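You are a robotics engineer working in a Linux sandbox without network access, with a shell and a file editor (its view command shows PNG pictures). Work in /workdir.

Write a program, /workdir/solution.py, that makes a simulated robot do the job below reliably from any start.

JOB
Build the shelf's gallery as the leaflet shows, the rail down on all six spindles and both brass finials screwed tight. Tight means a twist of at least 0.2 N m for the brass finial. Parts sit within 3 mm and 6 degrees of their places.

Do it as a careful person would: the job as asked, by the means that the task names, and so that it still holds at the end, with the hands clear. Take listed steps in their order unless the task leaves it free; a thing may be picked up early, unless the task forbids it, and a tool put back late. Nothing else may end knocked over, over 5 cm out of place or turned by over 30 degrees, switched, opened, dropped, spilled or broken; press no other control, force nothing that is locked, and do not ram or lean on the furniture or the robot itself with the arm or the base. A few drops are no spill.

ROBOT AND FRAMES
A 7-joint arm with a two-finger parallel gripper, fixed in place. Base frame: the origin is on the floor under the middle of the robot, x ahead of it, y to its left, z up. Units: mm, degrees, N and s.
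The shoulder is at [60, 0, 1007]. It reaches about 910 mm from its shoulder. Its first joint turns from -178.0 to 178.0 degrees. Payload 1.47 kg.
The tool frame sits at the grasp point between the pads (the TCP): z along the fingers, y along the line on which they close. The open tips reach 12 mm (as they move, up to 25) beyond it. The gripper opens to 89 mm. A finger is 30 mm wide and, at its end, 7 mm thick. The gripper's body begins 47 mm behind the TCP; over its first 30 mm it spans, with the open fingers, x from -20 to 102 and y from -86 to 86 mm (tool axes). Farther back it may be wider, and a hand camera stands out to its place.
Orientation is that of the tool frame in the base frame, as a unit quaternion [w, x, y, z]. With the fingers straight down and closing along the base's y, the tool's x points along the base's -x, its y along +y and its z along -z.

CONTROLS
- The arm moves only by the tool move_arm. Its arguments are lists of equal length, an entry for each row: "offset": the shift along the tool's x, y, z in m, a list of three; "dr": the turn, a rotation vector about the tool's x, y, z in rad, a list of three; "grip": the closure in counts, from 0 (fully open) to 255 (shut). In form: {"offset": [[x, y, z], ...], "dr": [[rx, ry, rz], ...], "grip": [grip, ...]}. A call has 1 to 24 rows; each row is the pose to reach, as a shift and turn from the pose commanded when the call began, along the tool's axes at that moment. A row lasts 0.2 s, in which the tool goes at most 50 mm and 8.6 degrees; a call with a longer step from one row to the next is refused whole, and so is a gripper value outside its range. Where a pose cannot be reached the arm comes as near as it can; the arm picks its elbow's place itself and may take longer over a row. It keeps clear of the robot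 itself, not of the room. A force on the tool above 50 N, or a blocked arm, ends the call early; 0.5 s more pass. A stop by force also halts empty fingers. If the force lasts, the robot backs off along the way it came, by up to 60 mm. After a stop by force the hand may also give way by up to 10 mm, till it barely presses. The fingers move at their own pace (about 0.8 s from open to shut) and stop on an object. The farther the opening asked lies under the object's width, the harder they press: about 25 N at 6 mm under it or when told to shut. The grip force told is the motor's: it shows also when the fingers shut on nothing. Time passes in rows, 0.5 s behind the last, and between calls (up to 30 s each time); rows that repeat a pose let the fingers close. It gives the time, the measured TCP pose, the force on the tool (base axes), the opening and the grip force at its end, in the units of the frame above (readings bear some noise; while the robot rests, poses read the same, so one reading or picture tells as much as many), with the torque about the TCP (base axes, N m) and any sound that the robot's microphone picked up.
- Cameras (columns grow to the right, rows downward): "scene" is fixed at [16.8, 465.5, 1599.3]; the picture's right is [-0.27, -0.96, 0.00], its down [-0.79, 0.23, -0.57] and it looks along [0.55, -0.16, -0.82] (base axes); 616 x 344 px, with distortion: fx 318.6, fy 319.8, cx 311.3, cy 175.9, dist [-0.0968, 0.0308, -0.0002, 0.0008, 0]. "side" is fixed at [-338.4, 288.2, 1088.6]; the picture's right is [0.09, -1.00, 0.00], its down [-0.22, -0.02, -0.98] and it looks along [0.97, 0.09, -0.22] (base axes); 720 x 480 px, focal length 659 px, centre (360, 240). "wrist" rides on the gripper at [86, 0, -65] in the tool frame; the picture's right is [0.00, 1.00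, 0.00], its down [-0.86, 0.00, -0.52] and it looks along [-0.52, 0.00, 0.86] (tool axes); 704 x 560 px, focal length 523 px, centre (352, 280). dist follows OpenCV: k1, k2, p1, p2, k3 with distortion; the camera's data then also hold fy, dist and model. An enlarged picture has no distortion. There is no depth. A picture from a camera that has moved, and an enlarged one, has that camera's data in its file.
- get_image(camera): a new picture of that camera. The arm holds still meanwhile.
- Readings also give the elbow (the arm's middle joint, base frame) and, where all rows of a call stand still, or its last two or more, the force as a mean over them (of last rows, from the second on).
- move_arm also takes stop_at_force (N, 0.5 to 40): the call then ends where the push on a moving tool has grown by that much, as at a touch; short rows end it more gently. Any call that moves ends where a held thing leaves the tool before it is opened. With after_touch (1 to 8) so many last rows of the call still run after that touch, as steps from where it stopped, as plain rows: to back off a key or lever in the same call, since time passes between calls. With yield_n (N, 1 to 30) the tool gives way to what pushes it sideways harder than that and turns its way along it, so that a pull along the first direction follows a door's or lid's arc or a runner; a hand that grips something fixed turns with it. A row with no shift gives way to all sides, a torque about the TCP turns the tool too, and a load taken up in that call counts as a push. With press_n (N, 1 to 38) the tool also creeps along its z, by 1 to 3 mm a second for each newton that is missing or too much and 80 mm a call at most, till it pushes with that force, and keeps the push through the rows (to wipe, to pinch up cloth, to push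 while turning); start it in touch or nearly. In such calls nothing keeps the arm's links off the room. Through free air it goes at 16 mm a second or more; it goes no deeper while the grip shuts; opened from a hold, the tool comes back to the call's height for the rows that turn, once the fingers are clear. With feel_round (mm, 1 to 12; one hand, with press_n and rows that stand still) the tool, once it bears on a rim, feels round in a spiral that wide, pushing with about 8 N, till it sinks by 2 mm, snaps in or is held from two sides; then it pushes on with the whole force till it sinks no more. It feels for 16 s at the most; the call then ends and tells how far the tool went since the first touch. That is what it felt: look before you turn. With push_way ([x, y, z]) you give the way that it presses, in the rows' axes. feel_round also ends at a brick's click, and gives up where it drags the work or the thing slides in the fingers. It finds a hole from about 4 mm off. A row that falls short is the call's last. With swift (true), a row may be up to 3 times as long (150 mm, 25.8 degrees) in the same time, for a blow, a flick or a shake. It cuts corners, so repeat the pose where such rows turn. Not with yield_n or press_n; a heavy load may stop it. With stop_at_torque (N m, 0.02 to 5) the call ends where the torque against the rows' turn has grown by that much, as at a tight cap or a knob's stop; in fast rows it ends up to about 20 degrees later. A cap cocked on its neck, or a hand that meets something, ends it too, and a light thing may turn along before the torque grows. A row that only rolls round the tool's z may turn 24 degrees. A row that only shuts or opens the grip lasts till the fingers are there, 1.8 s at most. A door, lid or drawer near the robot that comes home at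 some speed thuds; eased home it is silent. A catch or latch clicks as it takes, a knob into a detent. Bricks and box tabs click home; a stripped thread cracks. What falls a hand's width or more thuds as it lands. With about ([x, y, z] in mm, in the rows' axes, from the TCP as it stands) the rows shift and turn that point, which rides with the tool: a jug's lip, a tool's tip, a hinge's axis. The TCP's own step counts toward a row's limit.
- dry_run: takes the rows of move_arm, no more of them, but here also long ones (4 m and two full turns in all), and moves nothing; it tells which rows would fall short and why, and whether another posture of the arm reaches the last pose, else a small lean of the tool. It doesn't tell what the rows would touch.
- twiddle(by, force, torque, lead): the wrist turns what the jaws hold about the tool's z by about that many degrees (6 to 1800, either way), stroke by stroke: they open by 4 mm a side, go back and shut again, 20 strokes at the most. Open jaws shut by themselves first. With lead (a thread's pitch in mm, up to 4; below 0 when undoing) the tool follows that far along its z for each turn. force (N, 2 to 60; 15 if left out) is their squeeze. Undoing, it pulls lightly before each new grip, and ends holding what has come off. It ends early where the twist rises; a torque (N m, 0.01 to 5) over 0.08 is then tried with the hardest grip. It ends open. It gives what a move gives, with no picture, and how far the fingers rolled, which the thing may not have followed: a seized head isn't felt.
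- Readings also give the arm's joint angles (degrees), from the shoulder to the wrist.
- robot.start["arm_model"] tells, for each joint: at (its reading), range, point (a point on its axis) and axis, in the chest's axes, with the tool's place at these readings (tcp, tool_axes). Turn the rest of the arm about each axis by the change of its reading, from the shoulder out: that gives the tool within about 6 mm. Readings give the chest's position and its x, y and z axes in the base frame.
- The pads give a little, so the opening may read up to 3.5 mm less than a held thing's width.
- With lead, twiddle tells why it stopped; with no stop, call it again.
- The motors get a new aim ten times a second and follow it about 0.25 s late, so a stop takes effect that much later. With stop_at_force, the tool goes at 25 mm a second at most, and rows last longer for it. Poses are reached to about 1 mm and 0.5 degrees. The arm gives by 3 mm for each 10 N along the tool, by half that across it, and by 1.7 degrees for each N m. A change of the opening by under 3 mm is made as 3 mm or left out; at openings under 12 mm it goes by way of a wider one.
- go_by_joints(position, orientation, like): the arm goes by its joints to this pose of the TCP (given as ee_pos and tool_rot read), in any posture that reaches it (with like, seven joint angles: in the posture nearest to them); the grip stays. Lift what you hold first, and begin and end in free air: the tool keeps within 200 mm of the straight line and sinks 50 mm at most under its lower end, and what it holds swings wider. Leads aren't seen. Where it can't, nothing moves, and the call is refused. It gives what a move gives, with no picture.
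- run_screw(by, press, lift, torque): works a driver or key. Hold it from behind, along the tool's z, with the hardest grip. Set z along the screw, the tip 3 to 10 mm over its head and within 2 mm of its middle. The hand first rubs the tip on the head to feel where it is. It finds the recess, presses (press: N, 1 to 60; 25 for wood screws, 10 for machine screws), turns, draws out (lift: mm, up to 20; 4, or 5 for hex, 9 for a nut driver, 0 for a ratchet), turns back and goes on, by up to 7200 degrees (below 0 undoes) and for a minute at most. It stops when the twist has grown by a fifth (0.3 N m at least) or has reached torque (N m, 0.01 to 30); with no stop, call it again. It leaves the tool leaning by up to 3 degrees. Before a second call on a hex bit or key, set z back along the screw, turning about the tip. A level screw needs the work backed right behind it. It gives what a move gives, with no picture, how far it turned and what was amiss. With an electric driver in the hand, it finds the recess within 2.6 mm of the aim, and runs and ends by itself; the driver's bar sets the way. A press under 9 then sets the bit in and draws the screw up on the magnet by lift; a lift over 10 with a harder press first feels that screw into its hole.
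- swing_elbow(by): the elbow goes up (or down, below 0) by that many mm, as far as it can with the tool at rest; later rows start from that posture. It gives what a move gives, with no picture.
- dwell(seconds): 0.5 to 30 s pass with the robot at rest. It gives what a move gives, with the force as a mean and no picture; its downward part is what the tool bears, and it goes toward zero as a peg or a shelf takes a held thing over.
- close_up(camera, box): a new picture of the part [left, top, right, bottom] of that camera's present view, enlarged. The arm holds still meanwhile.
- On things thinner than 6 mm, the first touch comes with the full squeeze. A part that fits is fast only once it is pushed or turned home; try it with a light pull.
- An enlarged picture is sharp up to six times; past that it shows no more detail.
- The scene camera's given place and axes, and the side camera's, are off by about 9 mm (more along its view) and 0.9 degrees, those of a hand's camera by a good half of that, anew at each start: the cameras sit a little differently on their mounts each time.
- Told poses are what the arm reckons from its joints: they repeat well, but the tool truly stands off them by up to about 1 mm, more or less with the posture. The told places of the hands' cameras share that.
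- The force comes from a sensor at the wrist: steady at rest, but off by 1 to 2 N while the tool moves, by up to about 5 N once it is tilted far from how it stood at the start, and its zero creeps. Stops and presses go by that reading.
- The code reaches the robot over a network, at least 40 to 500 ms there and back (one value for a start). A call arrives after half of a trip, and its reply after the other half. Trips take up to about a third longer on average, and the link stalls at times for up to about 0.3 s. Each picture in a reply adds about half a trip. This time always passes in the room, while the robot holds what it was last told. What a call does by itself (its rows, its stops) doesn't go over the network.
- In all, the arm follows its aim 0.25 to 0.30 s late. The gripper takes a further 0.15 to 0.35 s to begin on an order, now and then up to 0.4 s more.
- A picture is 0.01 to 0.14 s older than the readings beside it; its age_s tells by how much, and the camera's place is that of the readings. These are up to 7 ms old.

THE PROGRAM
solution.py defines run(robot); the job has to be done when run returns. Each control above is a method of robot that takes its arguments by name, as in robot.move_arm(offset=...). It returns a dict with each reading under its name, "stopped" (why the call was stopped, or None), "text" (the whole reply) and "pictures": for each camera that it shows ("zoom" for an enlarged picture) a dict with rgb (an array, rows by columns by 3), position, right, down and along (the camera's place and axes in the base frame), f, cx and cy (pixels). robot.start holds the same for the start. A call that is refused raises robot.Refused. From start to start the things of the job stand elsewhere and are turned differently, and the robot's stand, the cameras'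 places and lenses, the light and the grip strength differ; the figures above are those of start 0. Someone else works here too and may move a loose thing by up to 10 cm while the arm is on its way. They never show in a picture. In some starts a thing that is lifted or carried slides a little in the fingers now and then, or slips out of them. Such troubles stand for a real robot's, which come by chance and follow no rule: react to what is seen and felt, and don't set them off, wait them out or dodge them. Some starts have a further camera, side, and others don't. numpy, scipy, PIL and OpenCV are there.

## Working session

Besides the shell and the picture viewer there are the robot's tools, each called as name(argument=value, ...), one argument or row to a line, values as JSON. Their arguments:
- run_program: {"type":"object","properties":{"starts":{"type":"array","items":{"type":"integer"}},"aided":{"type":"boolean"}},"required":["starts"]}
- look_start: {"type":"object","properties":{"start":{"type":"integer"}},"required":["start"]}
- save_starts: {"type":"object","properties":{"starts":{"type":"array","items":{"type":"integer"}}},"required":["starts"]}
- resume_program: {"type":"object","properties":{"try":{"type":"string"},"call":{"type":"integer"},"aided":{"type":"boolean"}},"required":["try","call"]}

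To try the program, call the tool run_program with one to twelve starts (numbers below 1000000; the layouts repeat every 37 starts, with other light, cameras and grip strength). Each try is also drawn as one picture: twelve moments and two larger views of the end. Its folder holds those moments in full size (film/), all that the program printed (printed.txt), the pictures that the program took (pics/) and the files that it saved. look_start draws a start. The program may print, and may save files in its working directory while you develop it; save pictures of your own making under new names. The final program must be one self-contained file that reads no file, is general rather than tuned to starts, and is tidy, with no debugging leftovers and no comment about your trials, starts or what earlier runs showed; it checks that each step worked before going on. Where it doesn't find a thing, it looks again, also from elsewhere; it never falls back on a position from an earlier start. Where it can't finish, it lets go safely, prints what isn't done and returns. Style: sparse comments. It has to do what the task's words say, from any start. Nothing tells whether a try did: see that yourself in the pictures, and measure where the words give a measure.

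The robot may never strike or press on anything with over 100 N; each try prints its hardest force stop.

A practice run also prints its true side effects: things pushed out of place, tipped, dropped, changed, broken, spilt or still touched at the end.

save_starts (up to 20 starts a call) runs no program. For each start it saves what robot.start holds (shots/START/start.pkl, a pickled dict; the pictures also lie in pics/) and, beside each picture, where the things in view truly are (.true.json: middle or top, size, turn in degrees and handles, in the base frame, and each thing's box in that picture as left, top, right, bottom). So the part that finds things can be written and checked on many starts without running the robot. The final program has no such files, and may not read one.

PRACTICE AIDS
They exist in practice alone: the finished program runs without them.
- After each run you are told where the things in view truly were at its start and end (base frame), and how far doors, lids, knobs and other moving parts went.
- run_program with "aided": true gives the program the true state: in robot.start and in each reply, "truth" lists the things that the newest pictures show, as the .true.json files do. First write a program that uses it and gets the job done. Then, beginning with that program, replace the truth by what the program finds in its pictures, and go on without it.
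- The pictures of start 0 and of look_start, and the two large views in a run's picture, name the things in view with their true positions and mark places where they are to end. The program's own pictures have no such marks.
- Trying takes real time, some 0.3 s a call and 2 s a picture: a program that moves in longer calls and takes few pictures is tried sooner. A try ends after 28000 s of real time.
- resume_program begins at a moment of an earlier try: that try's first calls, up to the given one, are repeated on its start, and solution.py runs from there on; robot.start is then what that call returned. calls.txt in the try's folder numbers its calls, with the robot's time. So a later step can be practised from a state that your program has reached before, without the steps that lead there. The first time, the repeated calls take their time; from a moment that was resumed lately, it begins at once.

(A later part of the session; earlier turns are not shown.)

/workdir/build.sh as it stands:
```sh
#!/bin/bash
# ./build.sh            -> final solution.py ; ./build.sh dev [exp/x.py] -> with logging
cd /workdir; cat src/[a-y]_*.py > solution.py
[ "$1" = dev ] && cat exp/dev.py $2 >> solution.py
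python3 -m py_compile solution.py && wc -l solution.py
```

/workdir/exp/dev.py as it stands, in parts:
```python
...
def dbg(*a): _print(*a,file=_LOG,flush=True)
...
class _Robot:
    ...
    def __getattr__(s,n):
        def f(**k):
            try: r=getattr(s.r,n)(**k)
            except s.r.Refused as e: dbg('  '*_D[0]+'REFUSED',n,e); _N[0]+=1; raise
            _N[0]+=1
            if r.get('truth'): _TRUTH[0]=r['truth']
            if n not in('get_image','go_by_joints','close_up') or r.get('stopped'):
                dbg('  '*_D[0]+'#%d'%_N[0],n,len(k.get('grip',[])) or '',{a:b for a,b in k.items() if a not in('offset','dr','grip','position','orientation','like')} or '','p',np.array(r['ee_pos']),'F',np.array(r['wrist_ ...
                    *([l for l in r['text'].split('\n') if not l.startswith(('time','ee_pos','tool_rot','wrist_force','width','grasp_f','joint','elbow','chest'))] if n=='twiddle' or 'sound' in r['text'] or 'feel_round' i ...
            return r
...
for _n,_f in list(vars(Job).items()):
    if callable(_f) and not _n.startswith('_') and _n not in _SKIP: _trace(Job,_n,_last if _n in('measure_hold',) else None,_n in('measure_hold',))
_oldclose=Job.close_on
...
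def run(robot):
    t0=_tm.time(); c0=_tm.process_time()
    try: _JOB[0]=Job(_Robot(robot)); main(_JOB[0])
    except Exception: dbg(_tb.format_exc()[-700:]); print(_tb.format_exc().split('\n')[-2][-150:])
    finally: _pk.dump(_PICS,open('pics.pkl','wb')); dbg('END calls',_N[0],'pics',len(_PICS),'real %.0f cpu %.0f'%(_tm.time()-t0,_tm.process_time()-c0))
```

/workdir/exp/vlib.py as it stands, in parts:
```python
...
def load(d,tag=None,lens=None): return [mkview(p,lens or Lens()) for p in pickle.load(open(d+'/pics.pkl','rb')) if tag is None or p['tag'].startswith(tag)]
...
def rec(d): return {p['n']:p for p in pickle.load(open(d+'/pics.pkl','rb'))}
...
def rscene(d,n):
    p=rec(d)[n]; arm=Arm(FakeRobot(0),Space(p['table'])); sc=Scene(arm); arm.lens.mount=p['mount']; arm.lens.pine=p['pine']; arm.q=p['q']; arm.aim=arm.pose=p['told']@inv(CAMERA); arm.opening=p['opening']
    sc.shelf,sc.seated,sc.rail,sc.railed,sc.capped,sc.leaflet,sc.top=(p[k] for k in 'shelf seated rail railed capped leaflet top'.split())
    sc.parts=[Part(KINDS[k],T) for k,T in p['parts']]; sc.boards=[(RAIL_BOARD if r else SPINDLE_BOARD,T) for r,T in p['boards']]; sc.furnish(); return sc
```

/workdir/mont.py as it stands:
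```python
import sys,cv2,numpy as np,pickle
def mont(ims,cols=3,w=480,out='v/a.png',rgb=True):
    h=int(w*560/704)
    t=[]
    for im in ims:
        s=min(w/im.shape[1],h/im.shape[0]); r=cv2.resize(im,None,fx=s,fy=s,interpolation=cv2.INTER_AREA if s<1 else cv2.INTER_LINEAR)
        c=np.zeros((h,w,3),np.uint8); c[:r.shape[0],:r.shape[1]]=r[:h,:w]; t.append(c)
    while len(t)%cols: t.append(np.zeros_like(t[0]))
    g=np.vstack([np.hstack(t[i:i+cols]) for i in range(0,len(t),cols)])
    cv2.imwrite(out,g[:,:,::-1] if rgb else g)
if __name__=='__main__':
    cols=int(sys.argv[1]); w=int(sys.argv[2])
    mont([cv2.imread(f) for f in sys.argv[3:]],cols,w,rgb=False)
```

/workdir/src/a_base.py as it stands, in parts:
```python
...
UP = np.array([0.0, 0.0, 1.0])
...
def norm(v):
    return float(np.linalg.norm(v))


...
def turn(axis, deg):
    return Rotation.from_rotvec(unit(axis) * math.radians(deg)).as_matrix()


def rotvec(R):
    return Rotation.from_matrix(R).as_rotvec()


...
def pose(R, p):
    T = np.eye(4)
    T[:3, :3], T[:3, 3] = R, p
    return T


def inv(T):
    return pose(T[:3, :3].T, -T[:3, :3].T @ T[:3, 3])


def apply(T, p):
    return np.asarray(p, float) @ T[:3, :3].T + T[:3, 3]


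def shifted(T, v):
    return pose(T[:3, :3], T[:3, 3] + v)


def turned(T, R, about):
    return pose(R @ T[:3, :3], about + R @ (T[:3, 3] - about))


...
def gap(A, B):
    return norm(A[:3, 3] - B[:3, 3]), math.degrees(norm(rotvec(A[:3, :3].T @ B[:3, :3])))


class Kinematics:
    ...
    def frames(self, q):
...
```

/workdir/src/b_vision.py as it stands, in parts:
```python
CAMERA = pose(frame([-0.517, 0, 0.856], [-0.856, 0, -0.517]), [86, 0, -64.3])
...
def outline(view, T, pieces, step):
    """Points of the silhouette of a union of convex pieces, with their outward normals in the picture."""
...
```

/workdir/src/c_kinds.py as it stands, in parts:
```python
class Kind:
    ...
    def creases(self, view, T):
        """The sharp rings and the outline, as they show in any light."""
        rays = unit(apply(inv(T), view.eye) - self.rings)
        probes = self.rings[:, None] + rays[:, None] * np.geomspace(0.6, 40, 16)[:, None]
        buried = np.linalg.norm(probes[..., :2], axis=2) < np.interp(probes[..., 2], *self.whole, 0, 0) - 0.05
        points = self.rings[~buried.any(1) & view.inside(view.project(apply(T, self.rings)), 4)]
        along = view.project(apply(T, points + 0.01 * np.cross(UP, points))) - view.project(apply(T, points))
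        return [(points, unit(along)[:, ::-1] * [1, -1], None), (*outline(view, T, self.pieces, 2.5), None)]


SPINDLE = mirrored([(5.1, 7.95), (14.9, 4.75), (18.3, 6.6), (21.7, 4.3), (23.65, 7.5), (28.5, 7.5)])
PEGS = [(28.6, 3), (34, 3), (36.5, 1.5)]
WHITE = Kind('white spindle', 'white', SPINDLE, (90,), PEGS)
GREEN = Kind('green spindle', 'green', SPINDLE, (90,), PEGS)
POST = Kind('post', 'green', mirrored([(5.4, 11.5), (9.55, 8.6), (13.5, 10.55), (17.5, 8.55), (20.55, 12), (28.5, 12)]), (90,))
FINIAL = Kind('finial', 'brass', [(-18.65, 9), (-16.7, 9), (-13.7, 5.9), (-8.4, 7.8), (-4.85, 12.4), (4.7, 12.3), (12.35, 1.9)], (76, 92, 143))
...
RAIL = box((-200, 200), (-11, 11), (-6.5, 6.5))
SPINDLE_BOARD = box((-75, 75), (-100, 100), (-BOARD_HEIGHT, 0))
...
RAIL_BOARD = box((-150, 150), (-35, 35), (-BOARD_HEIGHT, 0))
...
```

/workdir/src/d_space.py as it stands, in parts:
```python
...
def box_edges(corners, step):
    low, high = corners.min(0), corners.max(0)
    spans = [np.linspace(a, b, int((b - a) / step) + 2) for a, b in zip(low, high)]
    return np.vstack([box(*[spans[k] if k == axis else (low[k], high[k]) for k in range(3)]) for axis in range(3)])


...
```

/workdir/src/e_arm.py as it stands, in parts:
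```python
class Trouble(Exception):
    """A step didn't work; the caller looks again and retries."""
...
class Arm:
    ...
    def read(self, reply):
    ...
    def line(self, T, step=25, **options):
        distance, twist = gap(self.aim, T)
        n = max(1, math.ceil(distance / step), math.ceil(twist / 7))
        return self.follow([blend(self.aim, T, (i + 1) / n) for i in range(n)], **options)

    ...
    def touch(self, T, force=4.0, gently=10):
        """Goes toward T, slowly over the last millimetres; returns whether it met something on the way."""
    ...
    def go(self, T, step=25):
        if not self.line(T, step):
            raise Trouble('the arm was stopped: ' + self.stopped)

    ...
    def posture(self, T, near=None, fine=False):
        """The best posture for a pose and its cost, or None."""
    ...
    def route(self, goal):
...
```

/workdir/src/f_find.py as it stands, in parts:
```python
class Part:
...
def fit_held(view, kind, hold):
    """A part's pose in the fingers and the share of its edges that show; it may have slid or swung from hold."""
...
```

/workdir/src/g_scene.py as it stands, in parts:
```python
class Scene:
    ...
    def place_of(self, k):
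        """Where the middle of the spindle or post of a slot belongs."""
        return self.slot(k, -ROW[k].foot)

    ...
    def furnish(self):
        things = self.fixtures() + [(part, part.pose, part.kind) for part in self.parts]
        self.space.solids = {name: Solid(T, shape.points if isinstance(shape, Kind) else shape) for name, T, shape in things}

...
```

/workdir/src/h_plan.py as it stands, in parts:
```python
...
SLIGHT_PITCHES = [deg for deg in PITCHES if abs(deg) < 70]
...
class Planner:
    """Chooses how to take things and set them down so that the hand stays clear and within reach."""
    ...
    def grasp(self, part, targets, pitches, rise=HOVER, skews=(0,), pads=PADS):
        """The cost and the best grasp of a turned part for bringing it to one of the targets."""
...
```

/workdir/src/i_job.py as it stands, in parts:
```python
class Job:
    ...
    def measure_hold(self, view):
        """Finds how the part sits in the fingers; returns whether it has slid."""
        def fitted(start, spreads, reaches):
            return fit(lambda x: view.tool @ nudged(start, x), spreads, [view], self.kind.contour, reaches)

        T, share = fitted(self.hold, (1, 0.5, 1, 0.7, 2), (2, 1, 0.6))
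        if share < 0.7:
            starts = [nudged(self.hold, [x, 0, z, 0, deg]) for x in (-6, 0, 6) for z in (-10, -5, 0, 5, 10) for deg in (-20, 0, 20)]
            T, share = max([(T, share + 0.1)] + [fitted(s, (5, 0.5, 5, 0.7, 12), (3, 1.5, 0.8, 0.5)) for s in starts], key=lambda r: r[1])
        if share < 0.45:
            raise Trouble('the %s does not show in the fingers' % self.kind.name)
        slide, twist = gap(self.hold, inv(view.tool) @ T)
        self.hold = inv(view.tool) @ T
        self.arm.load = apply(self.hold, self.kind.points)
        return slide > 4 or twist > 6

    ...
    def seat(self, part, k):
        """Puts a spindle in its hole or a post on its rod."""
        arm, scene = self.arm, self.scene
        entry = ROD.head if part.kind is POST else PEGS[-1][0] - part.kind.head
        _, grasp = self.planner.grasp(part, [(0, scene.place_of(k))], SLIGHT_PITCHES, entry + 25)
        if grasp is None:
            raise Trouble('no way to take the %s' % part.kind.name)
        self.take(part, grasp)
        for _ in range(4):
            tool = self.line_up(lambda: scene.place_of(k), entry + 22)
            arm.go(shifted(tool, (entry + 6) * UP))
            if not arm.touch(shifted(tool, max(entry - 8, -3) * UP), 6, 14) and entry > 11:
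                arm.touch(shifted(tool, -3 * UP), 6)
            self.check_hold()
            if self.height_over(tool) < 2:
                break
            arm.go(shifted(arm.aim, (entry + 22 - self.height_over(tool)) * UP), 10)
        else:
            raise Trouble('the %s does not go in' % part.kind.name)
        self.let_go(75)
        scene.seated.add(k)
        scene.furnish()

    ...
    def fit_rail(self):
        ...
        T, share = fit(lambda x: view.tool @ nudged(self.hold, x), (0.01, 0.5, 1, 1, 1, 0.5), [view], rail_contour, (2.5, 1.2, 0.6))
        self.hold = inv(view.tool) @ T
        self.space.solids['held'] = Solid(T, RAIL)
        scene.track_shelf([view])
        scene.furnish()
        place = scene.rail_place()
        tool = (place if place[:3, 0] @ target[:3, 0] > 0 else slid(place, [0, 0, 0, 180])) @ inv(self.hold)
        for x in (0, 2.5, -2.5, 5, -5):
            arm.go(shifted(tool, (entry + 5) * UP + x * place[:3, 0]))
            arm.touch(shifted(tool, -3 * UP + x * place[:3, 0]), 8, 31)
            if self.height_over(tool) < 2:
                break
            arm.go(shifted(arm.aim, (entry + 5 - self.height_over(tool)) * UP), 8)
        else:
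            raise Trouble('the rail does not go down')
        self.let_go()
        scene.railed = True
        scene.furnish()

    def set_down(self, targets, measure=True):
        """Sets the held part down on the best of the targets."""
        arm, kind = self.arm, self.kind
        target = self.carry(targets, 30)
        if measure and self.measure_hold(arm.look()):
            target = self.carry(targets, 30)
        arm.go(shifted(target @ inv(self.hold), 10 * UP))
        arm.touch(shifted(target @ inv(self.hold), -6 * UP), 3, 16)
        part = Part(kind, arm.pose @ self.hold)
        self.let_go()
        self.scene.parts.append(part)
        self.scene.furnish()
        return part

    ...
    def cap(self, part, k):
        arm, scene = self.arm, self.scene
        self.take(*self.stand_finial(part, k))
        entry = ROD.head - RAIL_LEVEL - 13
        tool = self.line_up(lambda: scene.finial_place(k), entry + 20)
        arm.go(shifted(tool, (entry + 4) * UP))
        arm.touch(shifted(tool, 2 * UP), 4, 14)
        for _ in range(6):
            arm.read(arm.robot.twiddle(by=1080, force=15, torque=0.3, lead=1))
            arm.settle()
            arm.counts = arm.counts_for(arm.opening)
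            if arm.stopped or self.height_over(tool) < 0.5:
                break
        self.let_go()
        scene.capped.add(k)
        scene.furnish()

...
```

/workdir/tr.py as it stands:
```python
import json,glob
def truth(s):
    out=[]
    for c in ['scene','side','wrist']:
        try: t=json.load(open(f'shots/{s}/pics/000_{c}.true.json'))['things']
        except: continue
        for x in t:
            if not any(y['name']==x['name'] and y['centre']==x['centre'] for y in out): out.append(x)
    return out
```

```bash
cd /workdir && python3 - <<'E'
p='/workdir/src/c_kinds.py'; s=open(p).read()
s=s.replace("(14.9, 4.75), (18.3, 6.6), (21.7, 4.3), (23.65, 7.5)","(14.6, 4.65), (18.05, 6.55), (21.7, 4.3), (23.5, 7.5)")
s=s.replace('"""The sharp rings and the outline, as they show in any light."""','"""The sharp rings, which show in any light."""')
s=s.replace("[1, -1], None), (*outline(view, T, self.pieces, 2.5), None)]","[1, -1], None)]")
open(p,'w').write(s)
p='/workdir/src/i_job.py'; s=open(p).read()
old=s[s.index("        def fitted(start, spreads, reaches):"):s.index("        self.arm.load = apply(self.hold, self.kind.points)")]
new='''        hold, share = fit_held(view, self.kind, self.hold)
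        if share < 0.45:
            raise Trouble('the %s does not show in the fingers' % self.kind.name)
        slide, twist = gap(self.hold, hold)
        self.hold = hold
'''
s=s.replace(old,new)
s=s.replace('''            arm.go(shifted(tool, (entry + 6) * UP))
            if not arm.touch(shifted(tool, max(entry - 8, -3) * UP), 6, 14) and entry > 11:
                arm.touch(shifted(tool, -3 * UP), 6)
''','''            arm.go(shifted(tool, (entry + 20) * UP))
            if not arm.touch(shifted(tool, (entry - 6) * UP), 5, 9):
                arm.touch(shifted(tool, -6 * UP), 5, 9)
''')
s=s.replace('''            arm.go(shifted(tool, (entry + 5) * UP + x * place[:3, 0]))
''','''            arm.go(shifted(tool, (entry + 8) * UP + x * place[:3, 0]))
''').replace("8, 31)","8, 34)").replace("(entry + 5 - self","(entry + 8 - self")
s=s.replace('''        arm.go(shifted(target @ inv(self.hold), 10 * UP))
        arm.touch(shifted(target @ inv(self.hold), -6 * UP), 3, 16)''','''        arm.go(shifted(target @ inv(self.hold), 28 * UP))
        arm.touch(shifted(target @ inv(self.hold), -8 * UP), 2.5, 13)''')
s=s.replace('''        arm.go(shifted(tool, (entry + 4) * UP))
        arm.touch(shifted(tool, 2 * UP), 4, 14)''','''        arm.go(shifted(tool, (entry + 18) * UP))
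        arm.touch(shifted(tool, 2 * UP), 3, 12)''')
open(p,'w').write(s)
p='/workdir/exp/dev.py'; s=open(p).read()
s=s.replace("r.get('stopped') or '',\n","(r.get('stopped') or '').replace('the force on the tool changed by as much as was asked; the commanded pose now lies on the row\\'s line, as far along as the tool got','TOUCH'),\n")
s=s.replace("_last if _n in('measure_hold',) else None","(lambda *a:'still %.2f moved %.2f d %s r %.1f free %s %.1f v%d'%(*fit_held.q[:2],fit_held.q[2][:3,3],np.degrees(rotvec(fit_held.q[2][:3,:3]))[1],fit_held.q[3][:3,3],np.degrees(rotvec(fit_held.q[3][:3,:3]))[1],a[1].n)) if _n in('measure_hold',) else None")
open(p,'w').write(s)
E
cat > lg <<'E'
#!/bin/bash
# lg run [from-pattern] : compact log
cut -c1-${W:-200} /workdir/runs/$1/log.txt | grep -v "^  File\|^    *[~^]\|> \(carry\|close_on\|line_up\|let_go\|take\|inspect \)\|< \(carry\|line_up\)" | sed 's/^ *//; s/move_arm //; s/stop_at_force/sf/'
E
chmod +x lg; ./build.sh dev
```

```text
1783 solution.py
```

run_program(
  starts=[9,16,28],
  aided=true,
)

```text
start 9: the program ran to its end; ended at 371 s after 203 calls; force stops 0; side effects: none; picture: runs/013_start9/film.png
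truly, at the start (base frame, mm): pine shelf board middle [456.0, 241.0, 791.0], turned -43.0 degrees; white gallery spindle middle [171.0, 519.0, 787.0], turned -68.0 degrees; green gallery spindle middle [197.0, 455.0, 787.0], turned -68.0 degrees; white gallery spindle middle [227.0, 542.0, 787.0], turned -68.0 degrees; gallery post middle [174.0, 341.0, 768.0], turned 123.0 degrees; white gallery spindle middle [613.0, -17.0, 787.0], turned -37.0 degrees; green gallery spindle middle [669.0, -60.0, 787.0], turned -37.0 degrees; white gallery spindle middle [649.0, 31.0, 787.0], turned -37.0 degrees; gallery post middle [747.0, 68.0, 777.0], turned 114.0 degrees; gallery rail middle [340.0, 144.0, 763.0], turned -44.0 degrees; brass finial middle [110.0, 492.0, 752.0], turned -180.0 degrees; brass finial middle [541.0, -38.0, 752.0], turned 44.0 degrees; baluster board middle [674.0, 5.0, 749.0], turned -37.0 degrees; rail board middle [340.0, 144.0, 748.0], turned -44.0 degrees
truly, at the end (base frame, mm): pine shelf board middle [454.0, 242.0, 791.0], turned -43.0 degrees; white gallery spindle middle [410.0, 234.0, 790.0], turned -93.0 degrees; green gallery spindle middle [372.0, 269.0, 790.0], turned -109.0 degrees; white gallery spindle middle [334.0, 304.0, 790.0], turned -154.0 degrees; gallery post middle [295.0, 340.0, 790.0], turned 111.0 degrees; white gallery spindle middle [448.0, 199.0, 790.0], turned -5.0 degrees; green gallery spindle middle [487.0, 163.0, 790.0], turned -20.0 degrees; white gallery spindle middle [525.0, 128.0, 790.0], turned -22.0 degrees; gallery post middle [563.0, 93.0, 790.0], turned 115.0 degrees; gallery rail middle [340.0, 144.0, 763.0], turned -44.0 degrees; brass finial middle [110.0, 492.0, 752.0], turned -180.0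 degrees; brass finial middle [541.0, -38.0, 752.0], turned 44.0 degrees; rail board middle [340.0, 144.0, 748.0], turned -44.0 degrees; spindle board middle [235.0, 508.0, 749.0], turned -68.0 degrees; shelf leaflet middle [676.0, 456.0, 873.0], turned -37.0 degrees
<run_path>.Trouble: out of reach

start 16: the program ran to its end; ended at 341 s after 181 calls; force stops 0; side effects: none; picture: runs/013_start16/film.png
truly, at the start (base frame, mm): pine shelf board middle [442.0, 378.0, 791.0], turned -42.0 degrees; white gallery spindle middle [127.0, 559.0, 787.0], turned -45.0 degrees; green gallery spindle middle [177.0, 509.0, 787.0], turned -45.0 degrees; white gallery spindle middle [169.0, 601.0, 787.0], turned -45.0 degrees; gallery post middle [156.0, 675.0, 768.0], turned 12.0 degrees; white gallery spindle middle [611.0, 134.0, 787.0], turned -66.0 degrees; green gallery spindle middle [640.0, 70.0, 787.0], turned -66.0 degrees; white gallery spindle middle [666.0, 158.0, 787.0], turned -66.0 degrees; gallery post middle [733.0, 85.0, 777.0], turned -66.0 degrees; gallery rail middle [284.0, 311.0, 763.0], turned 129.0 degrees; brass finial middle [214.0, 594.0, 761.0], turned -41.0 degrees; brass finial middle [585.0, -10.0, 752.0], turned 165.0 degrees; rail board middle [306.0, 263.0, 748.0], turned -53.0 degrees
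truly, at the end (base frame, mm): pine shelf board middle [443.0, 378.0, 791.0], turned -42.0 degrees; white gallery spindle middle [400.0, 369.0, 790.0], turned -87.0 degrees; green gallery spindle middle [362.0, 405.0, 790.0], turned -73.0 degrees; white gallery spindle middle [323.0, 439.0, 790.0], turned -42.0 degrees; gallery post middle [156.0, 675.0, 768.0], turned 12.0 degrees; white gallery spindle middle [514.0, 264.0, 790.0], turned -60.0 degrees; green gallery spindle middle [477.0, 299.0, 790.0], turned -35.0 degrees; white gallery spindle middle [438.0, 334.0, 790.0], turned -31.0 degrees; gallery post middle [495.0, 147.0, 751.0], turned -4.0 degrees; gallery rail middle [284.0, 311.0, 763.0], turned 129.0 degrees; brass finial middle [212.0, 592.0, 761.0], turned -118.0 degrees; brass finial middle [585.0, -10.0, 752.0], turned 165.0 degrees; baluster board middle [676.0, 124.0, 749.0], turned -66.0 degrees; shelf leaflet middle [667.0, 489.0, 873.0], turned -49.0 degrees; rail board middle [306.0, 263.0, 748.0], turned -53.0 degrees
<run_path>.Trouble: the arm was stopped: the held thing left the tool; the commanded pose is now the measured one

start 28: the program ran to its end; ended at 110 s after 68 calls; force stops 0; side effects: none; picture: runs/013_start28/film.png
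truly, at the start (base frame, mm): pine shelf board middle [444.0, 427.0, 791.0], turned -39.0 degrees; white gallery spindle middle [138.0, 633.0, 787.0], turned -45.0 degrees; green gallery spindle middle [188.0, 583.0, 787.0], turned -45.0 degrees; white gallery spindle middle [181.0, 675.0, 787.0], turned -45.0 degrees; gallery post middle [270.0, 717.0, 777.0], turned -170.0 degrees; white gallery spindle middle [631.0, 214.0, 787.0], turned -49.0 degrees; green gallery spindle middle [678.0, 161.0, 787.0], turned -49.0 degrees; white gallery spindle middle [677.0, 253.0, 787.0], turned -49.0 degrees; gallery post middle [751.0, 260.0, 777.0], turned -149.0 degrees; gallery rail middle [342.0, 297.0, 763.0], turned -49.0 degrees; brass finial middle [92.0, 557.0, 752.0], turned 159.0 degrees; brass finial middle [525.0, 109.0, 752.0], turned -162.0 degrees; rail board middle [342.0, 297.0, 748.0], turned -49.0 degrees
truly, at the end (base frame, mm): pine shelf board middle [444.0, 427.0, 791.0], turned -39.0 degrees; white gallery spindle middle [138.0, 633.0, 787.0], turned -45.0 degrees; green gallery spindle middle [361.0, 449.0, 790.0], turned -69.0 degrees; white gallery spindle middle [181.0, 675.0, 787.0], turned -45.0 degrees; gallery post middle [270.0, 717.0, 777.0], turned -170.0 degrees; white gallery spindle middle [631.0, 214.0, 787.0], turned -49.0 degrees; green gallery spindle middle [678.0, 161.0, 787.0], turned -49.0 degrees; white gallery spindle middle [677.0, 253.0, 787.0], turned -49.0 degrees; gallery post middle [751.0, 260.0, 777.0], turned -149.0 degrees; gallery rail middle [342.0, 297.0, 763.0], turned -49.0 degrees; brass finial middle [92.0, 557.0, 752.0], turned 159.0 degrees; brass finial middle [525.0, 109.0, 752.0], turned -162.0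 degrees; spindle board middle [202.0, 647.0, 749.0], turned -45.0 degrees; rail board middle [342.0, 297.0, 748.0], turned -49.0 degrees
<run_path>.Trouble: the arm cannot take that posture
```

```bash
cd /workdir && W=190 ./lg 013_start9 | grep "measure_hold\|track\|TOUCH\|stopped\|seat\|REFUS\|^!\|END" | tail -42; echo; ./lg 013_start16 | tail -42 | grep -v "^self\|^try\|^\^"; ./lg 013_start28 | grep -B3 -A1 REFUS | head -20
```

```text
> seat green spindle@[195.1 455.5 787.2]/0 2
< measure_hold False still 0.95 moved 0.96 d [0.44 0.25 0.34] r 0.1 free [0.15 0.25 0.65] -0.1 v47 
< track_shelf True share 0.70 d [-0.07 -0.09  1.06] r [0.   0.   0.03] [47] 
#50 6 {'sf': 5} p [374.3 269.4 805.6] F [-0.2 -0.2  0.5] w 15.7 stopped in row 6: TOUCH
> seat white spindle@[224.3 542.6 787.2]/0 1
< measure_hold False still 0.90 moved 0.91 d [ 0.19  0.69 -0.01] r -0.2 free [ 1.33  0.71 -1.14] 0.6 v69 
< track_shelf True share 0.69 d [ 0.44 -1.07  0.66] r [ 0.    0.   -0.34] [69] 
#72 6 {'sf': 5} p [335.2 303.5 806.2] F [-0.4 -0.4  0.7] w 15.7 stopped in row 5: TOUCH
> seat white spindle@[168.7 519.7 787. ]/0 3
< measure_hold False still 0.96 moved 0.97 d [ 0.18 -0.    0.06] r 0.1 free [ 0.67  0.01 -0.42] 0.5 v91 
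< track_shelf True share 0.60 d [-0.62  0.36  0.18] r [0.   0.   0.39] [91] 
#94 6 {'sf': 5} p [411.6 234.  806. ] F [ 1.  -0.2  0.2] w 15.7 stopped in row 5: TOUCH
> seat white spindle@[648.4  32.1 787.3]/0 6
< measure_hold False still 0.92 moved 0.92 d [-0.53 -0.22 -0.73] r 0.1 free [-0.67 -0.22 -0.6 ] 0.0 v113 
< track_shelf True share 0.73 d [ 0.06 -0.34 -0.03] r [0. 0. 0.] [113] 
#116 6 {'sf': 5} p [525.5 128.4 807.1] F [ 0.  -0.3  0.5] w 15.7 stopped in row 5: TOUCH
> seat white spindle@[612.1 -16.  787.1]/0 4
< measure_hold False still 0.92 moved 0.96 d [-0.43  0.08 -0.67] r -0.1 free [ 0.82  0.11 -1.97] 0.9 v134 
< track_shelf True share 0.59 d [-0.18  0.38  0.15] r [0.   0.   0.01] [134] 
#137 6 {'sf': 5} p [449.3 198.4 806.8] F [-0.2 -0.1  0.1] w 15.7 stopped in row 5: TOUCH
> seat green spindle@[668.3 -57.6 787. ]/0 5
< measure_hold False still 0.92 moved 0.91 d [-0.43  0.4  -0.36] r 0.5 free [-1.37  0.37  0.61] -0.2 v155 
< track_shelf True share 0.74 d [-0.03 -0.14  0.08] r [ 0.    0.   -0.03] [155] 
#158 6 {'sf': 5} p [487.4 163.2 806.3] F [-0.3 -0.3  0.9] w 15.7 stopped in row 4: TOUCH
> seat post@[745.6  70.3 776.8]/0 7
< measure_hold False still 0.83 moved 0.83 d [-0.8  -0.33 -0.32] r -0.0 free [-0.87 -0.34 -0.22] -0.0 v177 
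< track_shelf True share 0.73 d [-1.28 -0.28  0.36] r [ 0.    0.   -0.09] [177] 
#180 21 {'sf': 5} p [559.   94.2 805.8] F [-0.7 -0.1  0.7] w 21.2 stopped in row 21: TOUCH
> seat post@[172.1 341.5 767.7]/0 0
< measure_hold False still 0.92 moved 0.93 d [0.19 0.5  0.2 ] r 0.0 free [-0.24  0.48  0.68] -0.3 v196 
< track_shelf True share 0.64 d [-0.24 -0.28  0.02] r [ 0.    0.   -0.11] [196] 
#199 21 {'sf': 5} p [294.5 339.8 805.6] F [-0.2 -0.4  0.6] w 22.9 stopped in row 19: TOUCH
! inspect_rail out of reach
! fit_rail out of reach
END calls 203 pics 48 real 382 cpu 42

#141 2  p [437.6 333.5 807.3] F [ 0.1 -0.4 -0.3] w 23.5 
#142 5  p [438.  333.7 882.3] F [ 0.3 -0.4 -0.6] w 23.5 
< inspect green spindle@[639.8  69.4 787.2]/0 share 0.76 d [0.01 0.01 0.01] r [-0.01  0.01  0.  ] [144, 147] 7s
> seat green spindle@[639.8  69.4 787.2]/0 5
< grasp (4.57 G(psi-0 lean0 x0 open29.9 w16))  
#148 2  p [602.3 -14.8 865.8] F [ 0.1 -0.1 -0.2] w 30.5 
hover fit share 0.74 d [-0.81  0.37 -0.57] r [-0.45 -0.47  0.  ] [152]
#153 1  p [638.7  69.3 858.2] F [ 0.2 -0.6 -0.2] w 30.5 
#154 17 {'sf': 4.0} p [639.1  70.  802.7] F [-0.1 -0.2 -0.1] w 30.5 
#155 2  p [639.   70.  802.5] F [ 0.  -0.2 -0.3] w 15.7 
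#156 7  p [639.1  70.  857.9] F [ 0.3 -0.4 -0.6] w 15.7 
< measure_hold False still 0.85 moved 0.86 d [ 0.44 -0.42  0.31] r 0.1 free [ 0.92 -0.42 -0.14] 0.3 v160 
< track_shelf True share 0.71 d [1.16 0.26 0.38] r [ 0.    0.   -0.04] [160] 
#161 1  p [476.3 297.6 833.7] F [ 0.1 -0.3 -0.2] w 15.7 
#162 10 {'sf': 5} p [476.5 298.  808.2] F [-1.3  1.4 -0.1] w 15.7 
#163 6 {'sf': 5} p [476.7 298.2 805.6] F [-0.1  1.   0.2] w 15.7 stopped in row 5: TOUCH
#164 2  p [476.7 297.9 805.5] F [ 0.  -0.1 -0.2] w 23.2 
#165 5  p [476.1 297.  880.4] F [ 0.1 -0.4  0. ] w 23.2 
< inspect post@[732.6  84.5 777.1]/0 share 0.83 d [ 0.    0.01 -0.02] r [-0.01  0.   -0.  ] [167, 170] 7s
> seat post@[732.6  84.5 777.1]/0 7
< grasp (19.69 G(psi12 lean12 x-0 open38 w24))  
#171 2  p [702.6  -3.1 856.3] F [ 0.3  0.1 -0.3] w 38.3 
hover fit share 0.87 d [-0.34  0.1   0.07] r [-0.18 -0.13 -0.  ] [175]
#176 1  p [728.9  84.  847.9] F [ 0.1 -0.2 -0.1] w 38.3 
#177 16 {'sf': 4.0} p [728.9  84.6 793. ] F [ 0.1 -0.4 -0.3] w 38.3 
#178 2  p [728.9  84.6 793.2] F [ 0.2 -0.3 -0.1] w 21.3 
#179 7  p [728.4  84.5 847.6] F [ 0.  -0.5 -0.7] w 21.3 
#181 go_by_joints   p [609.5 202.  912.1] F [1.  3.2 1.6] w 0.0 the held thing left the tool; the commanded pose is now the measured one
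! carry the arm was stopped: the held thing left the tool; the commanded pose is now the measured one
! line_up the arm was stopped: the held thing left the tool; the commanded pose is now the measured one
! seat the arm was stopped: the held thing left the tool; the commanded pose is now the measured one
! stand_row the arm was stopped: the held thing left the tool; the commanded pose is now the measured one
line 1737, in g
target = self.carry([(0, place())], rise)
raise Trouble('the arm was stopped: ' + self.stopped)
<run_path>.Trouble: the arm was stopped: the held thing left the tool; the commanded pose is now the measured one

END calls 181 pics 42 real 329 cpu 41
> seat white spindle@[137.3 633.  788. ]/0 1
< grasp (5.10 G(psi-0 lean0 x-0 open29.9 w16))  
#61 2  p [ 45.8 607.5 871. ] F [-0.2  0.3  0.3] w 30.4 
REFUSED go_by_joints it found no way there; nothing moved
REFUSED go_by_joints it found no way there; nothing moved
REFUSED go_by_joints it found no way there; nothing moved
REFUSED go_by_joints it found no way there; nothing moved
! take the arm cannot take that posture
```

```bash
cd /workdir && cat > /tmp/t.py <<'E'
exec(open('exp/vlib.py').read())
R=rec('runs/013_start16')
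print([(n,[(x['centre'],x['yaw']) for x in p['truth'] if 'finial' in x['name'] and x['centre'][1]>500]) for n,p in R.items() if any('finial' in x['name'] and x['centre'][1]>500 for x in p['truth'])])
R=rec('runs/013_start28'); n=max(R); print(n,R[n]['q'],R[n]['told']@inv(CAMERA))
sc=rscene('runs/013_start28',n); a=sc.arm; p=min(sc.parts,key=lambda p:norm(p.centre-[137,633,788]))
c,g=Planner(sc).grasp(p,[(0,sc.place_of(1))],SLIGHT_PITCHES); T=shifted(g.tool,55*UP); goal,_=a.posture(T,fine=True); a.opening=30
for q in a.route(goal): print(q,a.model.frames(q)[0,-1,:3,3])
print(a.model.low,a.model.high)
E
python3 /tmp/t.py; tail -12 runs/013_start28/calls.txt; grep -n "#6[0-9]" runs/013_start28/log.txt
```

```text
[(3, [([214.0, 594.0, 761.0], -41.0)]), (5, [([214.0, 594.0, 761.0], -41.0)]), (7, [([214.0, 594.0, 761.0], -41.0)]), (9, [([214.0, 594.0, 761.0], -41.0)]), (11, [([214.0, 594.0, 761.0], -41.0)]), (13, [([214.0, 594.0, 761.0], -41.0)]), (15, [([214.0, 594.0, 761.0], -41.0)]), (17, [([214.0, 594.0, 761.0], -41.0)]), (19, [([214.0, 594.0, 761.0], -41.0)]), (21, [([214.0, 594.0, 761.0], -41.0)]), (23, [([214.0, 594.0, 761.0], -41.0)]), (25, [([214.0, 594.0, 761.0], -41.0)]), (27, [([214.0, 594.0, 761.0], -41.0)]), (29, [([214.0, 594.0, 761.0], -41.0)]), (31, [([214.0, 594.0, 761.0], -41.0)]), (33, [([214.0, 594.0, 761.0], -41.0)]), (36, [([214.0, 594.0, 761.0], -41.0)]), (41, [([214.0, 594.0, 761.0], -41.0)]), (49, [([212.0, 592.0, 761.0], -118.0)]), (56, [([212.0, 592.0, 761.0], -118.0)]), (59, [([212.0, 592.0, 761.0], -118.0)]), (64, [([212.0, 592.0, 761.0], -118.0)]), (72, [([212.0, 592.0, 761.0], -118.0)]), (79, [([212.0, 592.0, 761.0], -118.0)]), (81, [([212.0, 592.0, 761.0], -118.0)]), (85, [([212.0, 592.0, 761.0], -118.0)]), (93, [([212.0, 592.0, 761.0], -118.0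)]), (100, [([212.0, 592.0, 761.0], -118.0)]), (103, [([212.0, 592.0, 761.0], -118.0)]), (108, [([212.0, 592.0, 761.0], -118.0)]), (116, [([212.0, 592.0, 761.0], -118.0)]), (123, [([212.0, 592.0, 761.0], -118.0)]), (125, [([212.0, 592.0, 761.0], -118.0)]), (129, [([212.0, 592.0, 761.0], -118.0)]), (137, [([212.0, 592.0, 761.0], -118.0)]), (144, [([212.0, 592.0, 761.0], -118.0)]), (147, [([212.0, 592.0, 761.0], -118.0)]), (152, [([212.0, 592.0, 761.0], -118.0)]), (160, [([212.0, 592.0, 761.0], -118.0)]), (167, [([212.0, 592.0, 761.0], -118.0)]), (170, [([212.0, 592.0, 761.0], -118.0)]), (175, [([212.0, 592.0, 761.0], -118.0)])]
60 [108.9  38.9  -0.2  89.6 -57.7  73.8 126.2] [[  0.56   0.2    0.8   44.88]
 [  0.11  -0.98   0.17 607.21]
 [  0.82  -0.    -0.57 871.18]
 [  0.     0.     0.     1.  ]]
[109.8   37.82  -1.31  89.57 -56.82  74.06 125.  ] [ 46.58 608.22 882.59]
[83.78 37.79 -0.87 77.78  0.21 64.78 -7.  ] [137.1  633.13 880.93]
[83.79 39.01 -0.87 79.35  0.23 61.99 -7.  ] [137.1  633.13 859.63]
[-175. -116. -175.   -3. -175.  -95. -175.] [175. 118. 175. 181. 175. 178. 175.]
53 95.6 s move_arm
54 97.0 s move_arm
55 98.6 s move_arm
56 100.4 s go_by_joints
57 100.4 s get_image
58 103.2 s go_by_joints
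59 104.0 s go_by_joints
60 104.1 s get_image
61 107.5 s move_arm
62 108.4 s go_by_joints
63 109.3 s go_by_joints
64 110.2 s go_by_joints
33:      #61 move_arm 2  p [ 45.8 607.5 871. ] F [-0.2  0.3  0.3] w 30.4 
```

View /workdir/runs/013_start16/film.png

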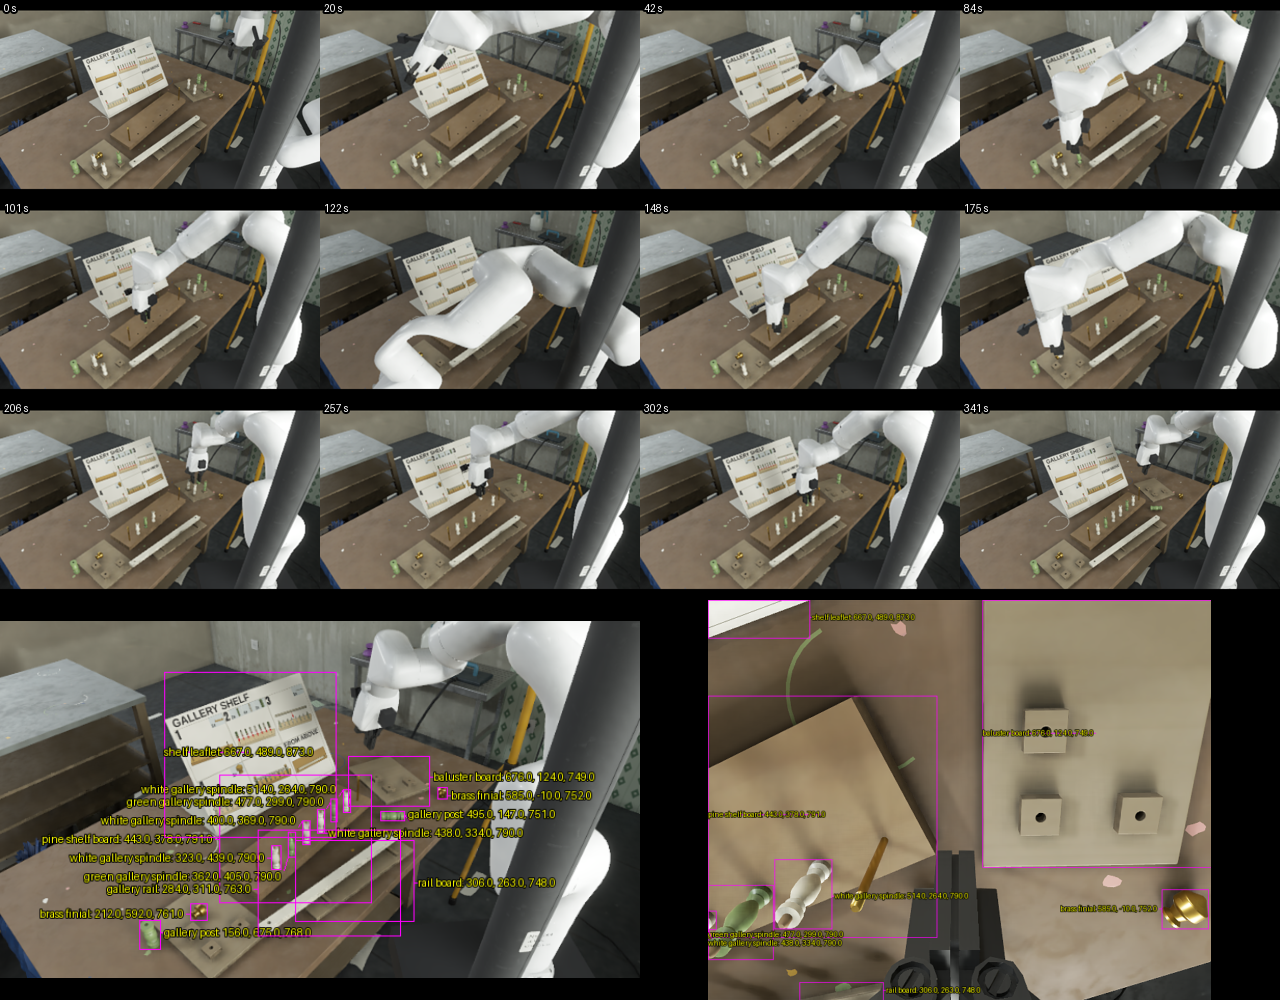

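```bash
cd /workdir && sed -i "s/dbg('  '\*_D\[0\]+'REFUSED',n,e); _N\[0\]+=1; raise/dbg('  '*_D[0]+'REFUSED',n,e,np.array(k.get('like',0)),np.array(k.get('position',0)),_JOB[0].arm.q); raise/" exp/dev.py && cat > resume.py <<'E'
# python3 resume.py RUN LOOK_N exp/x.py : dev build whose main() starts from the scene recorded at that look
import sys,pickle,base64,subprocess,re
d,n,x=sys.argv[1],int(sys.argv[2]),sys.argv[3]
p={p['n']:p for p in pickle.load(open(f'runs/{d}/pics.pkl','rb'))}[n]; p.pop('truth')
st=pickle.load(open('shots/0/start.pkl','rb')); p['model']={k:st[k] for k in ('arm_model','chest position')}
open('/tmp/res.py','w').write(f'''
import base64 as _b
_P=_pk.loads(_b.b64decode({base64.b64encode(pickle.dumps(p))!r})); _N[0]={sys.argv[4] if len(sys.argv)>4 else n}
_oldinit=Job.__init__
def _init(self,robot):
    robot.start=dict(_P['model'],**robot.start); _oldinit(self,robot); p=_P; sc=self.scene; K={{k.name:k for k in (WHITE,GREEN,POST,FINIAL)}}
    self.arm.lens.mount,self.arm.lens.pine,self.space.table=p['mount'],p['pine'],p['table']
    sc.shelf,sc.seated,sc.rail,sc.railed,sc.capped,sc.leaflet,sc.top=(p[k] for k in 'shelf seated rail railed capped leaflet top'.split())
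    sc.parts=[Part(K[k],T) for k,T in p['parts']]; sc.boards=[(RAIL_BOARD if r else SPINDLE_BOARD,T) for r,T in p['boards']]; sc.furnish()
    if p['hold'] is not None:
        self.hold,self.kind=p['hold'],K.get(p['kind']); self.width=2*self.kind.radius if self.kind else 22; self.arm.counts=255
        self.arm.load=apply(self.hold,self.kind.points if self.kind else box_edges(RAIL,15))
Job.__init__=_init
'''+open(x).read())
subprocess.run(['./build.sh','dev','/tmp/res.py'])
E
cat > exp/x.py <<'E'
def main(job):
    a=job.arm; r=a.robot; dbg(a.q,a.pose)
    q=np.array([83.78,37.79,-0.87,77.78,0.21,64.78,-7.]); q0=a.q.copy(); T0=a.pose.copy()
    def go(T,like):
        x,y,z,w=Rotation.from_matrix(T[:3,:3]).as_quat()
        try:
            a.read(r.go_by_joints(position=T[:3,3].tolist(),orientation=[w,x,y,z],**({} if like is None else dict(like=like.tolist())))); dbg('ok',a.q); return True
        except r.Refused as e: return False
    T=a.model.frames(q)[0,-1]; D=inv(a.pose)@T
    dbg(r.dry_run(offset=[(D[:3,3]/1000).tolist()],dr=[rotvec(D[:3,:3]).tolist()],grip=[168])['text'])
    for name,T1,l in (('same',T,q),('nolike',T,None),('up',shifted(T,[0,0,10]),q),('down',shifted(T,[0,0,-21]),q),('yaw',turned(T,turn(UP,5),T[:3,3]),q),('like',T,q+3)):
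        dbg(name)
        if go(T1,l): go(T0,q0)
E
python3 resume.py 013_start28 60 exp/x.py 64
```

```text
1809 solution.py
```

resume_program(
  try="013_start28",
  call=64,
  aided=true,
)

```text
start 28: the program ran to its end; ended at 110 s after 1 calls; force stops 0; side effects: none; picture: runs/014_start28/film.png
truly, at the start (base frame, mm): pine shelf board middle [444.0, 427.0, 791.0], turned -39.0 degrees; white gallery spindle middle [138.0, 633.0, 787.0], turned -45.0 degrees; green gallery spindle middle [188.0, 583.0, 787.0], turned -45.0 degrees; white gallery spindle middle [181.0, 675.0, 787.0], turned -45.0 degrees; gallery post middle [270.0, 717.0, 777.0], turned -170.0 degrees; white gallery spindle middle [631.0, 214.0, 787.0], turned -49.0 degrees; green gallery spindle middle [678.0, 161.0, 787.0], turned -49.0 degrees; white gallery spindle middle [677.0, 253.0, 787.0], turned -49.0 degrees; gallery post middle [751.0, 260.0, 777.0], turned -149.0 degrees; gallery rail middle [342.0, 297.0, 763.0], turned -49.0 degrees; brass finial middle [92.0, 557.0, 752.0], turned 159.0 degrees; brass finial middle [525.0, 109.0, 752.0], turned -162.0 degrees; rail board middle [342.0, 297.0, 748.0], turned -49.0 degrees
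truly, at the end (base frame, mm): pine shelf board middle [444.0, 427.0, 791.0], turned -39.0 degrees; white gallery spindle middle [138.0, 633.0, 787.0], turned -45.0 degrees; green gallery spindle middle [361.0, 449.0, 790.0], turned -69.0 degrees; white gallery spindle middle [181.0, 675.0, 787.0], turned -45.0 degrees; gallery post middle [270.0, 717.0, 777.0], turned -170.0 degrees; white gallery spindle middle [631.0, 214.0, 787.0], turned -49.0 degrees; green gallery spindle middle [678.0, 161.0, 787.0], turned -49.0 degrees; white gallery spindle middle [677.0, 253.0, 787.0], turned -49.0 degrees; gallery post middle [751.0, 260.0, 777.0], turned -149.0 degrees; gallery rail middle [342.0, 297.0, 763.0], turned -49.0 degrees; brass finial middle [92.0, 557.0, 752.0], turned 159.0 degrees; brass finial middle [525.0, 109.0, 752.0], turned -162.0 degrees; spindle board middle [202.0, 647.0, 749.0], turned -45.0 degrees; rail board middle [342.0, 297.0, 748.0], turned -49.0 degrees
KeyError: 'ee_pos'
```

```bash
cd /workdir && cat runs/014_start28/log.txt; tail -5 runs/013_start28/calls.txt; cat runs/014_start28/calls.txt | tail -3; wc -l runs/013_start28/calls.txt
```

```text
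[109.   38.   -0.1  89.6 -57.6  74.5 125.4] [[  0.56   0.2    0.8   46.5 ]
 [  0.11  -0.98   0.17 607.9 ]
 [  0.82  -0.    -0.57 881.5 ]
 [  0.     0.     0.     1.  ]]
^^^^^^^^^^^^^^^^^^^^^^^^^^^^^^^^^^^^^^^^^^^^^^^^
  File "solution.py", line 1752, in f
    dbg('  '*_D[0]+'#%d'%_N[0],n,len(k.get('grip',[])) or '',{a:b for a,b in k.items() if a not in('offset','dr','grip','position','orientation','like')} or '','p',np.array(r['ee_pos']),'F',np.array(r['wrist_force']),'w',r['width'],(r.get('stopped') or '').replace('the force on the tool changed by as much as was asked; the commanded pose now lies on the row\'s line, as far along as the tool got','TOUCH'),
                                                                                                                                                                             ~^^^^^^^^^^
KeyError: 'ee_pos'

END calls 65 pics 0 real 0 cpu 0
60 104.1 s get_image
61 107.5 s move_arm
62 108.4 s go_by_joints
63 109.3 s go_by_joints
64 110.2 s go_by_joints
63 109.1 s go_by_joints
64 109.9 s go_by_joints
65 110.0 s dry_run
64 runs/013_start28/calls.txt
```

```bash
cd /workdir && sed -i "s/if n not in('get_image','go_by_joints','close_up') or/if n not in('get_image','go_by_joints','close_up','dry_run') or/" exp/dev.py && cat > exp/x.py <<'E'
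def main(job):
    a=job.arm; r=a.robot; dbg(a.q,a.pose)
    def dry(v):
        v=a.pose[:3,:3].T@v
        dbg(r.dry_run(offset=[(v/1000).tolist()],dr=[[0,0,0]],grip=[168])['text'][:500])
    for v in ([0,0,5],[0,0,40],[-30,0,0],[30,0,0],[0,-30,0]): dbg(v); dry(np.array(v,float))
    F=a.model.frames(a.q)[0]; dbg(F[:,:3,3])
    T=shifted(a.pose,[0,0,30]); a.line(T); dbg(a.text)
    dbg(r.start.keys())
    r.get_image(camera='scene')
E
python3 resume.py 013_start28 60 exp/x.py 64
```

```text
1806 solution.py
```

resume_program(
  try="013_start28",
  call=64,
  aided=true,
)

```text
start 28: the program ran to its end; ended at 111 s after 7 calls; force stops 0; side effects: none; picture: runs/015_start28/film.png
truly, at the start (base frame, mm): pine shelf board middle [444.0, 427.0, 791.0], turned -39.0 degrees; white gallery spindle middle [138.0, 633.0, 787.0], turned -45.0 degrees; green gallery spindle middle [188.0, 583.0, 787.0], turned -45.0 degrees; white gallery spindle middle [181.0, 675.0, 787.0], turned -45.0 degrees; gallery post middle [270.0, 717.0, 777.0], turned -170.0 degrees; white gallery spindle middle [631.0, 214.0, 787.0], turned -49.0 degrees; green gallery spindle middle [678.0, 161.0, 787.0], turned -49.0 degrees; white gallery spindle middle [677.0, 253.0, 787.0], turned -49.0 degrees; gallery post middle [751.0, 260.0, 777.0], turned -149.0 degrees; gallery rail middle [342.0, 297.0, 763.0], turned -49.0 degrees; brass finial middle [92.0, 557.0, 752.0], turned 159.0 degrees; brass finial middle [525.0, 109.0, 752.0], turned -162.0 degrees; rail board middle [342.0, 297.0, 748.0], turned -49.0 degrees
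truly, at the end (base frame, mm): pine shelf board middle [444.0, 427.0, 791.0], turned -39.0 degrees; white gallery spindle middle [138.0, 633.0, 787.0], turned -45.0 degrees; green gallery spindle middle [361.0, 449.0, 790.0], turned -69.0 degrees; white gallery spindle middle [181.0, 675.0, 787.0], turned -45.0 degrees; gallery post middle [270.0, 717.0, 777.0], turned -170.0 degrees; white gallery spindle middle [631.0, 214.0, 787.0], turned -49.0 degrees; green gallery spindle middle [678.0, 161.0, 787.0], turned -49.0 degrees; white gallery spindle middle [677.0, 253.0, 787.0], turned -49.0 degrees; gallery post middle [751.0, 260.0, 777.0], turned -149.0 degrees; gallery rail middle [342.0, 297.0, 763.0], turned -49.0 degrees; brass finial middle [92.0, 557.0, 752.0], turned 159.0 degrees; brass finial middle [525.0, 109.0, 752.0], turned -162.0 degrees; spindle board middle [202.0, 647.0, 749.0], turned -45.0 degrees
```

```bash
cd /workdir && cat runs/015_start28/log.txt | cut -c1-600; python3 mont.py 2 700 $(ls runs/015_start28/pics/*scene.png | tail -1) $(ls runs/015_start28/film/* | sed -n 3p)
```

```text
[109.   38.   -0.1  89.6 -57.6  74.5 125.4] [[  0.56   0.2    0.8   46.5 ]
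 [  0.11  -0.98   0.17 607.9 ]
 [  0.82  -0.    -0.57 881.5 ]
 [  0.     0.     0.     1.  ]]
[0, 0, 5]
every row is in reach
[0, 0, 40]
every row is in reach
[-30, 0, 0]
every row is in reach
[30, 0, 0]
every row is in reach
[0, -30, 0]
every row is in reach
[[  60.      0.1  1007.  ]
 [  60.      0.1  1007.  ]
 [   1.27  170.66 1237.89]
 [ -12.11  209.81 1205.56]
 [-115.29  511.29 1057.99]
 [-115.29  511.29 1057.99]
 [  46.08  607.98  880.81]]
#70 move_arm 2  p [ 45.8 607.5 911.4] F [0.1 0.1 0. ] w 30.4 
time: 111.3
ee_pos: [45.8, 607.5, 911.4]
tool_rot: [-0.047, 0.882, 0.089, 0.46]
wrist_force: [0.1, 0.1, 0.0]
ft_torque: [-0.02, -0.03, -0.02]
width: 30.4
grasp_force: 0.1
joint angles: [109.0, 35.3, 0.2, 89.1, -56.9, 76.4, 122.9]
elbow: [-8.9, 201.2, 1215.8]
joints allow a turn about the tool's z of: [10.0, -300.0]
chest position: [0.0, 0.1, 1007.0]
chest axes: [[1.0, 0.0, 0.0], [0.0, 1.0, 0.0], [0.0, 0.0, 1.0]]
dict_keys(['arm_model', 'chest position', 'stopped', 'text', 'time', 'ee_pos', 'tool_rot', 'wrist_force', 'ft_torque', 'width', 'grasp_force', 'joint angles', 'elbow', 'chest axes', 'truth', 'pictures'])
END calls 71 pics 0 real 1 cpu 0
```

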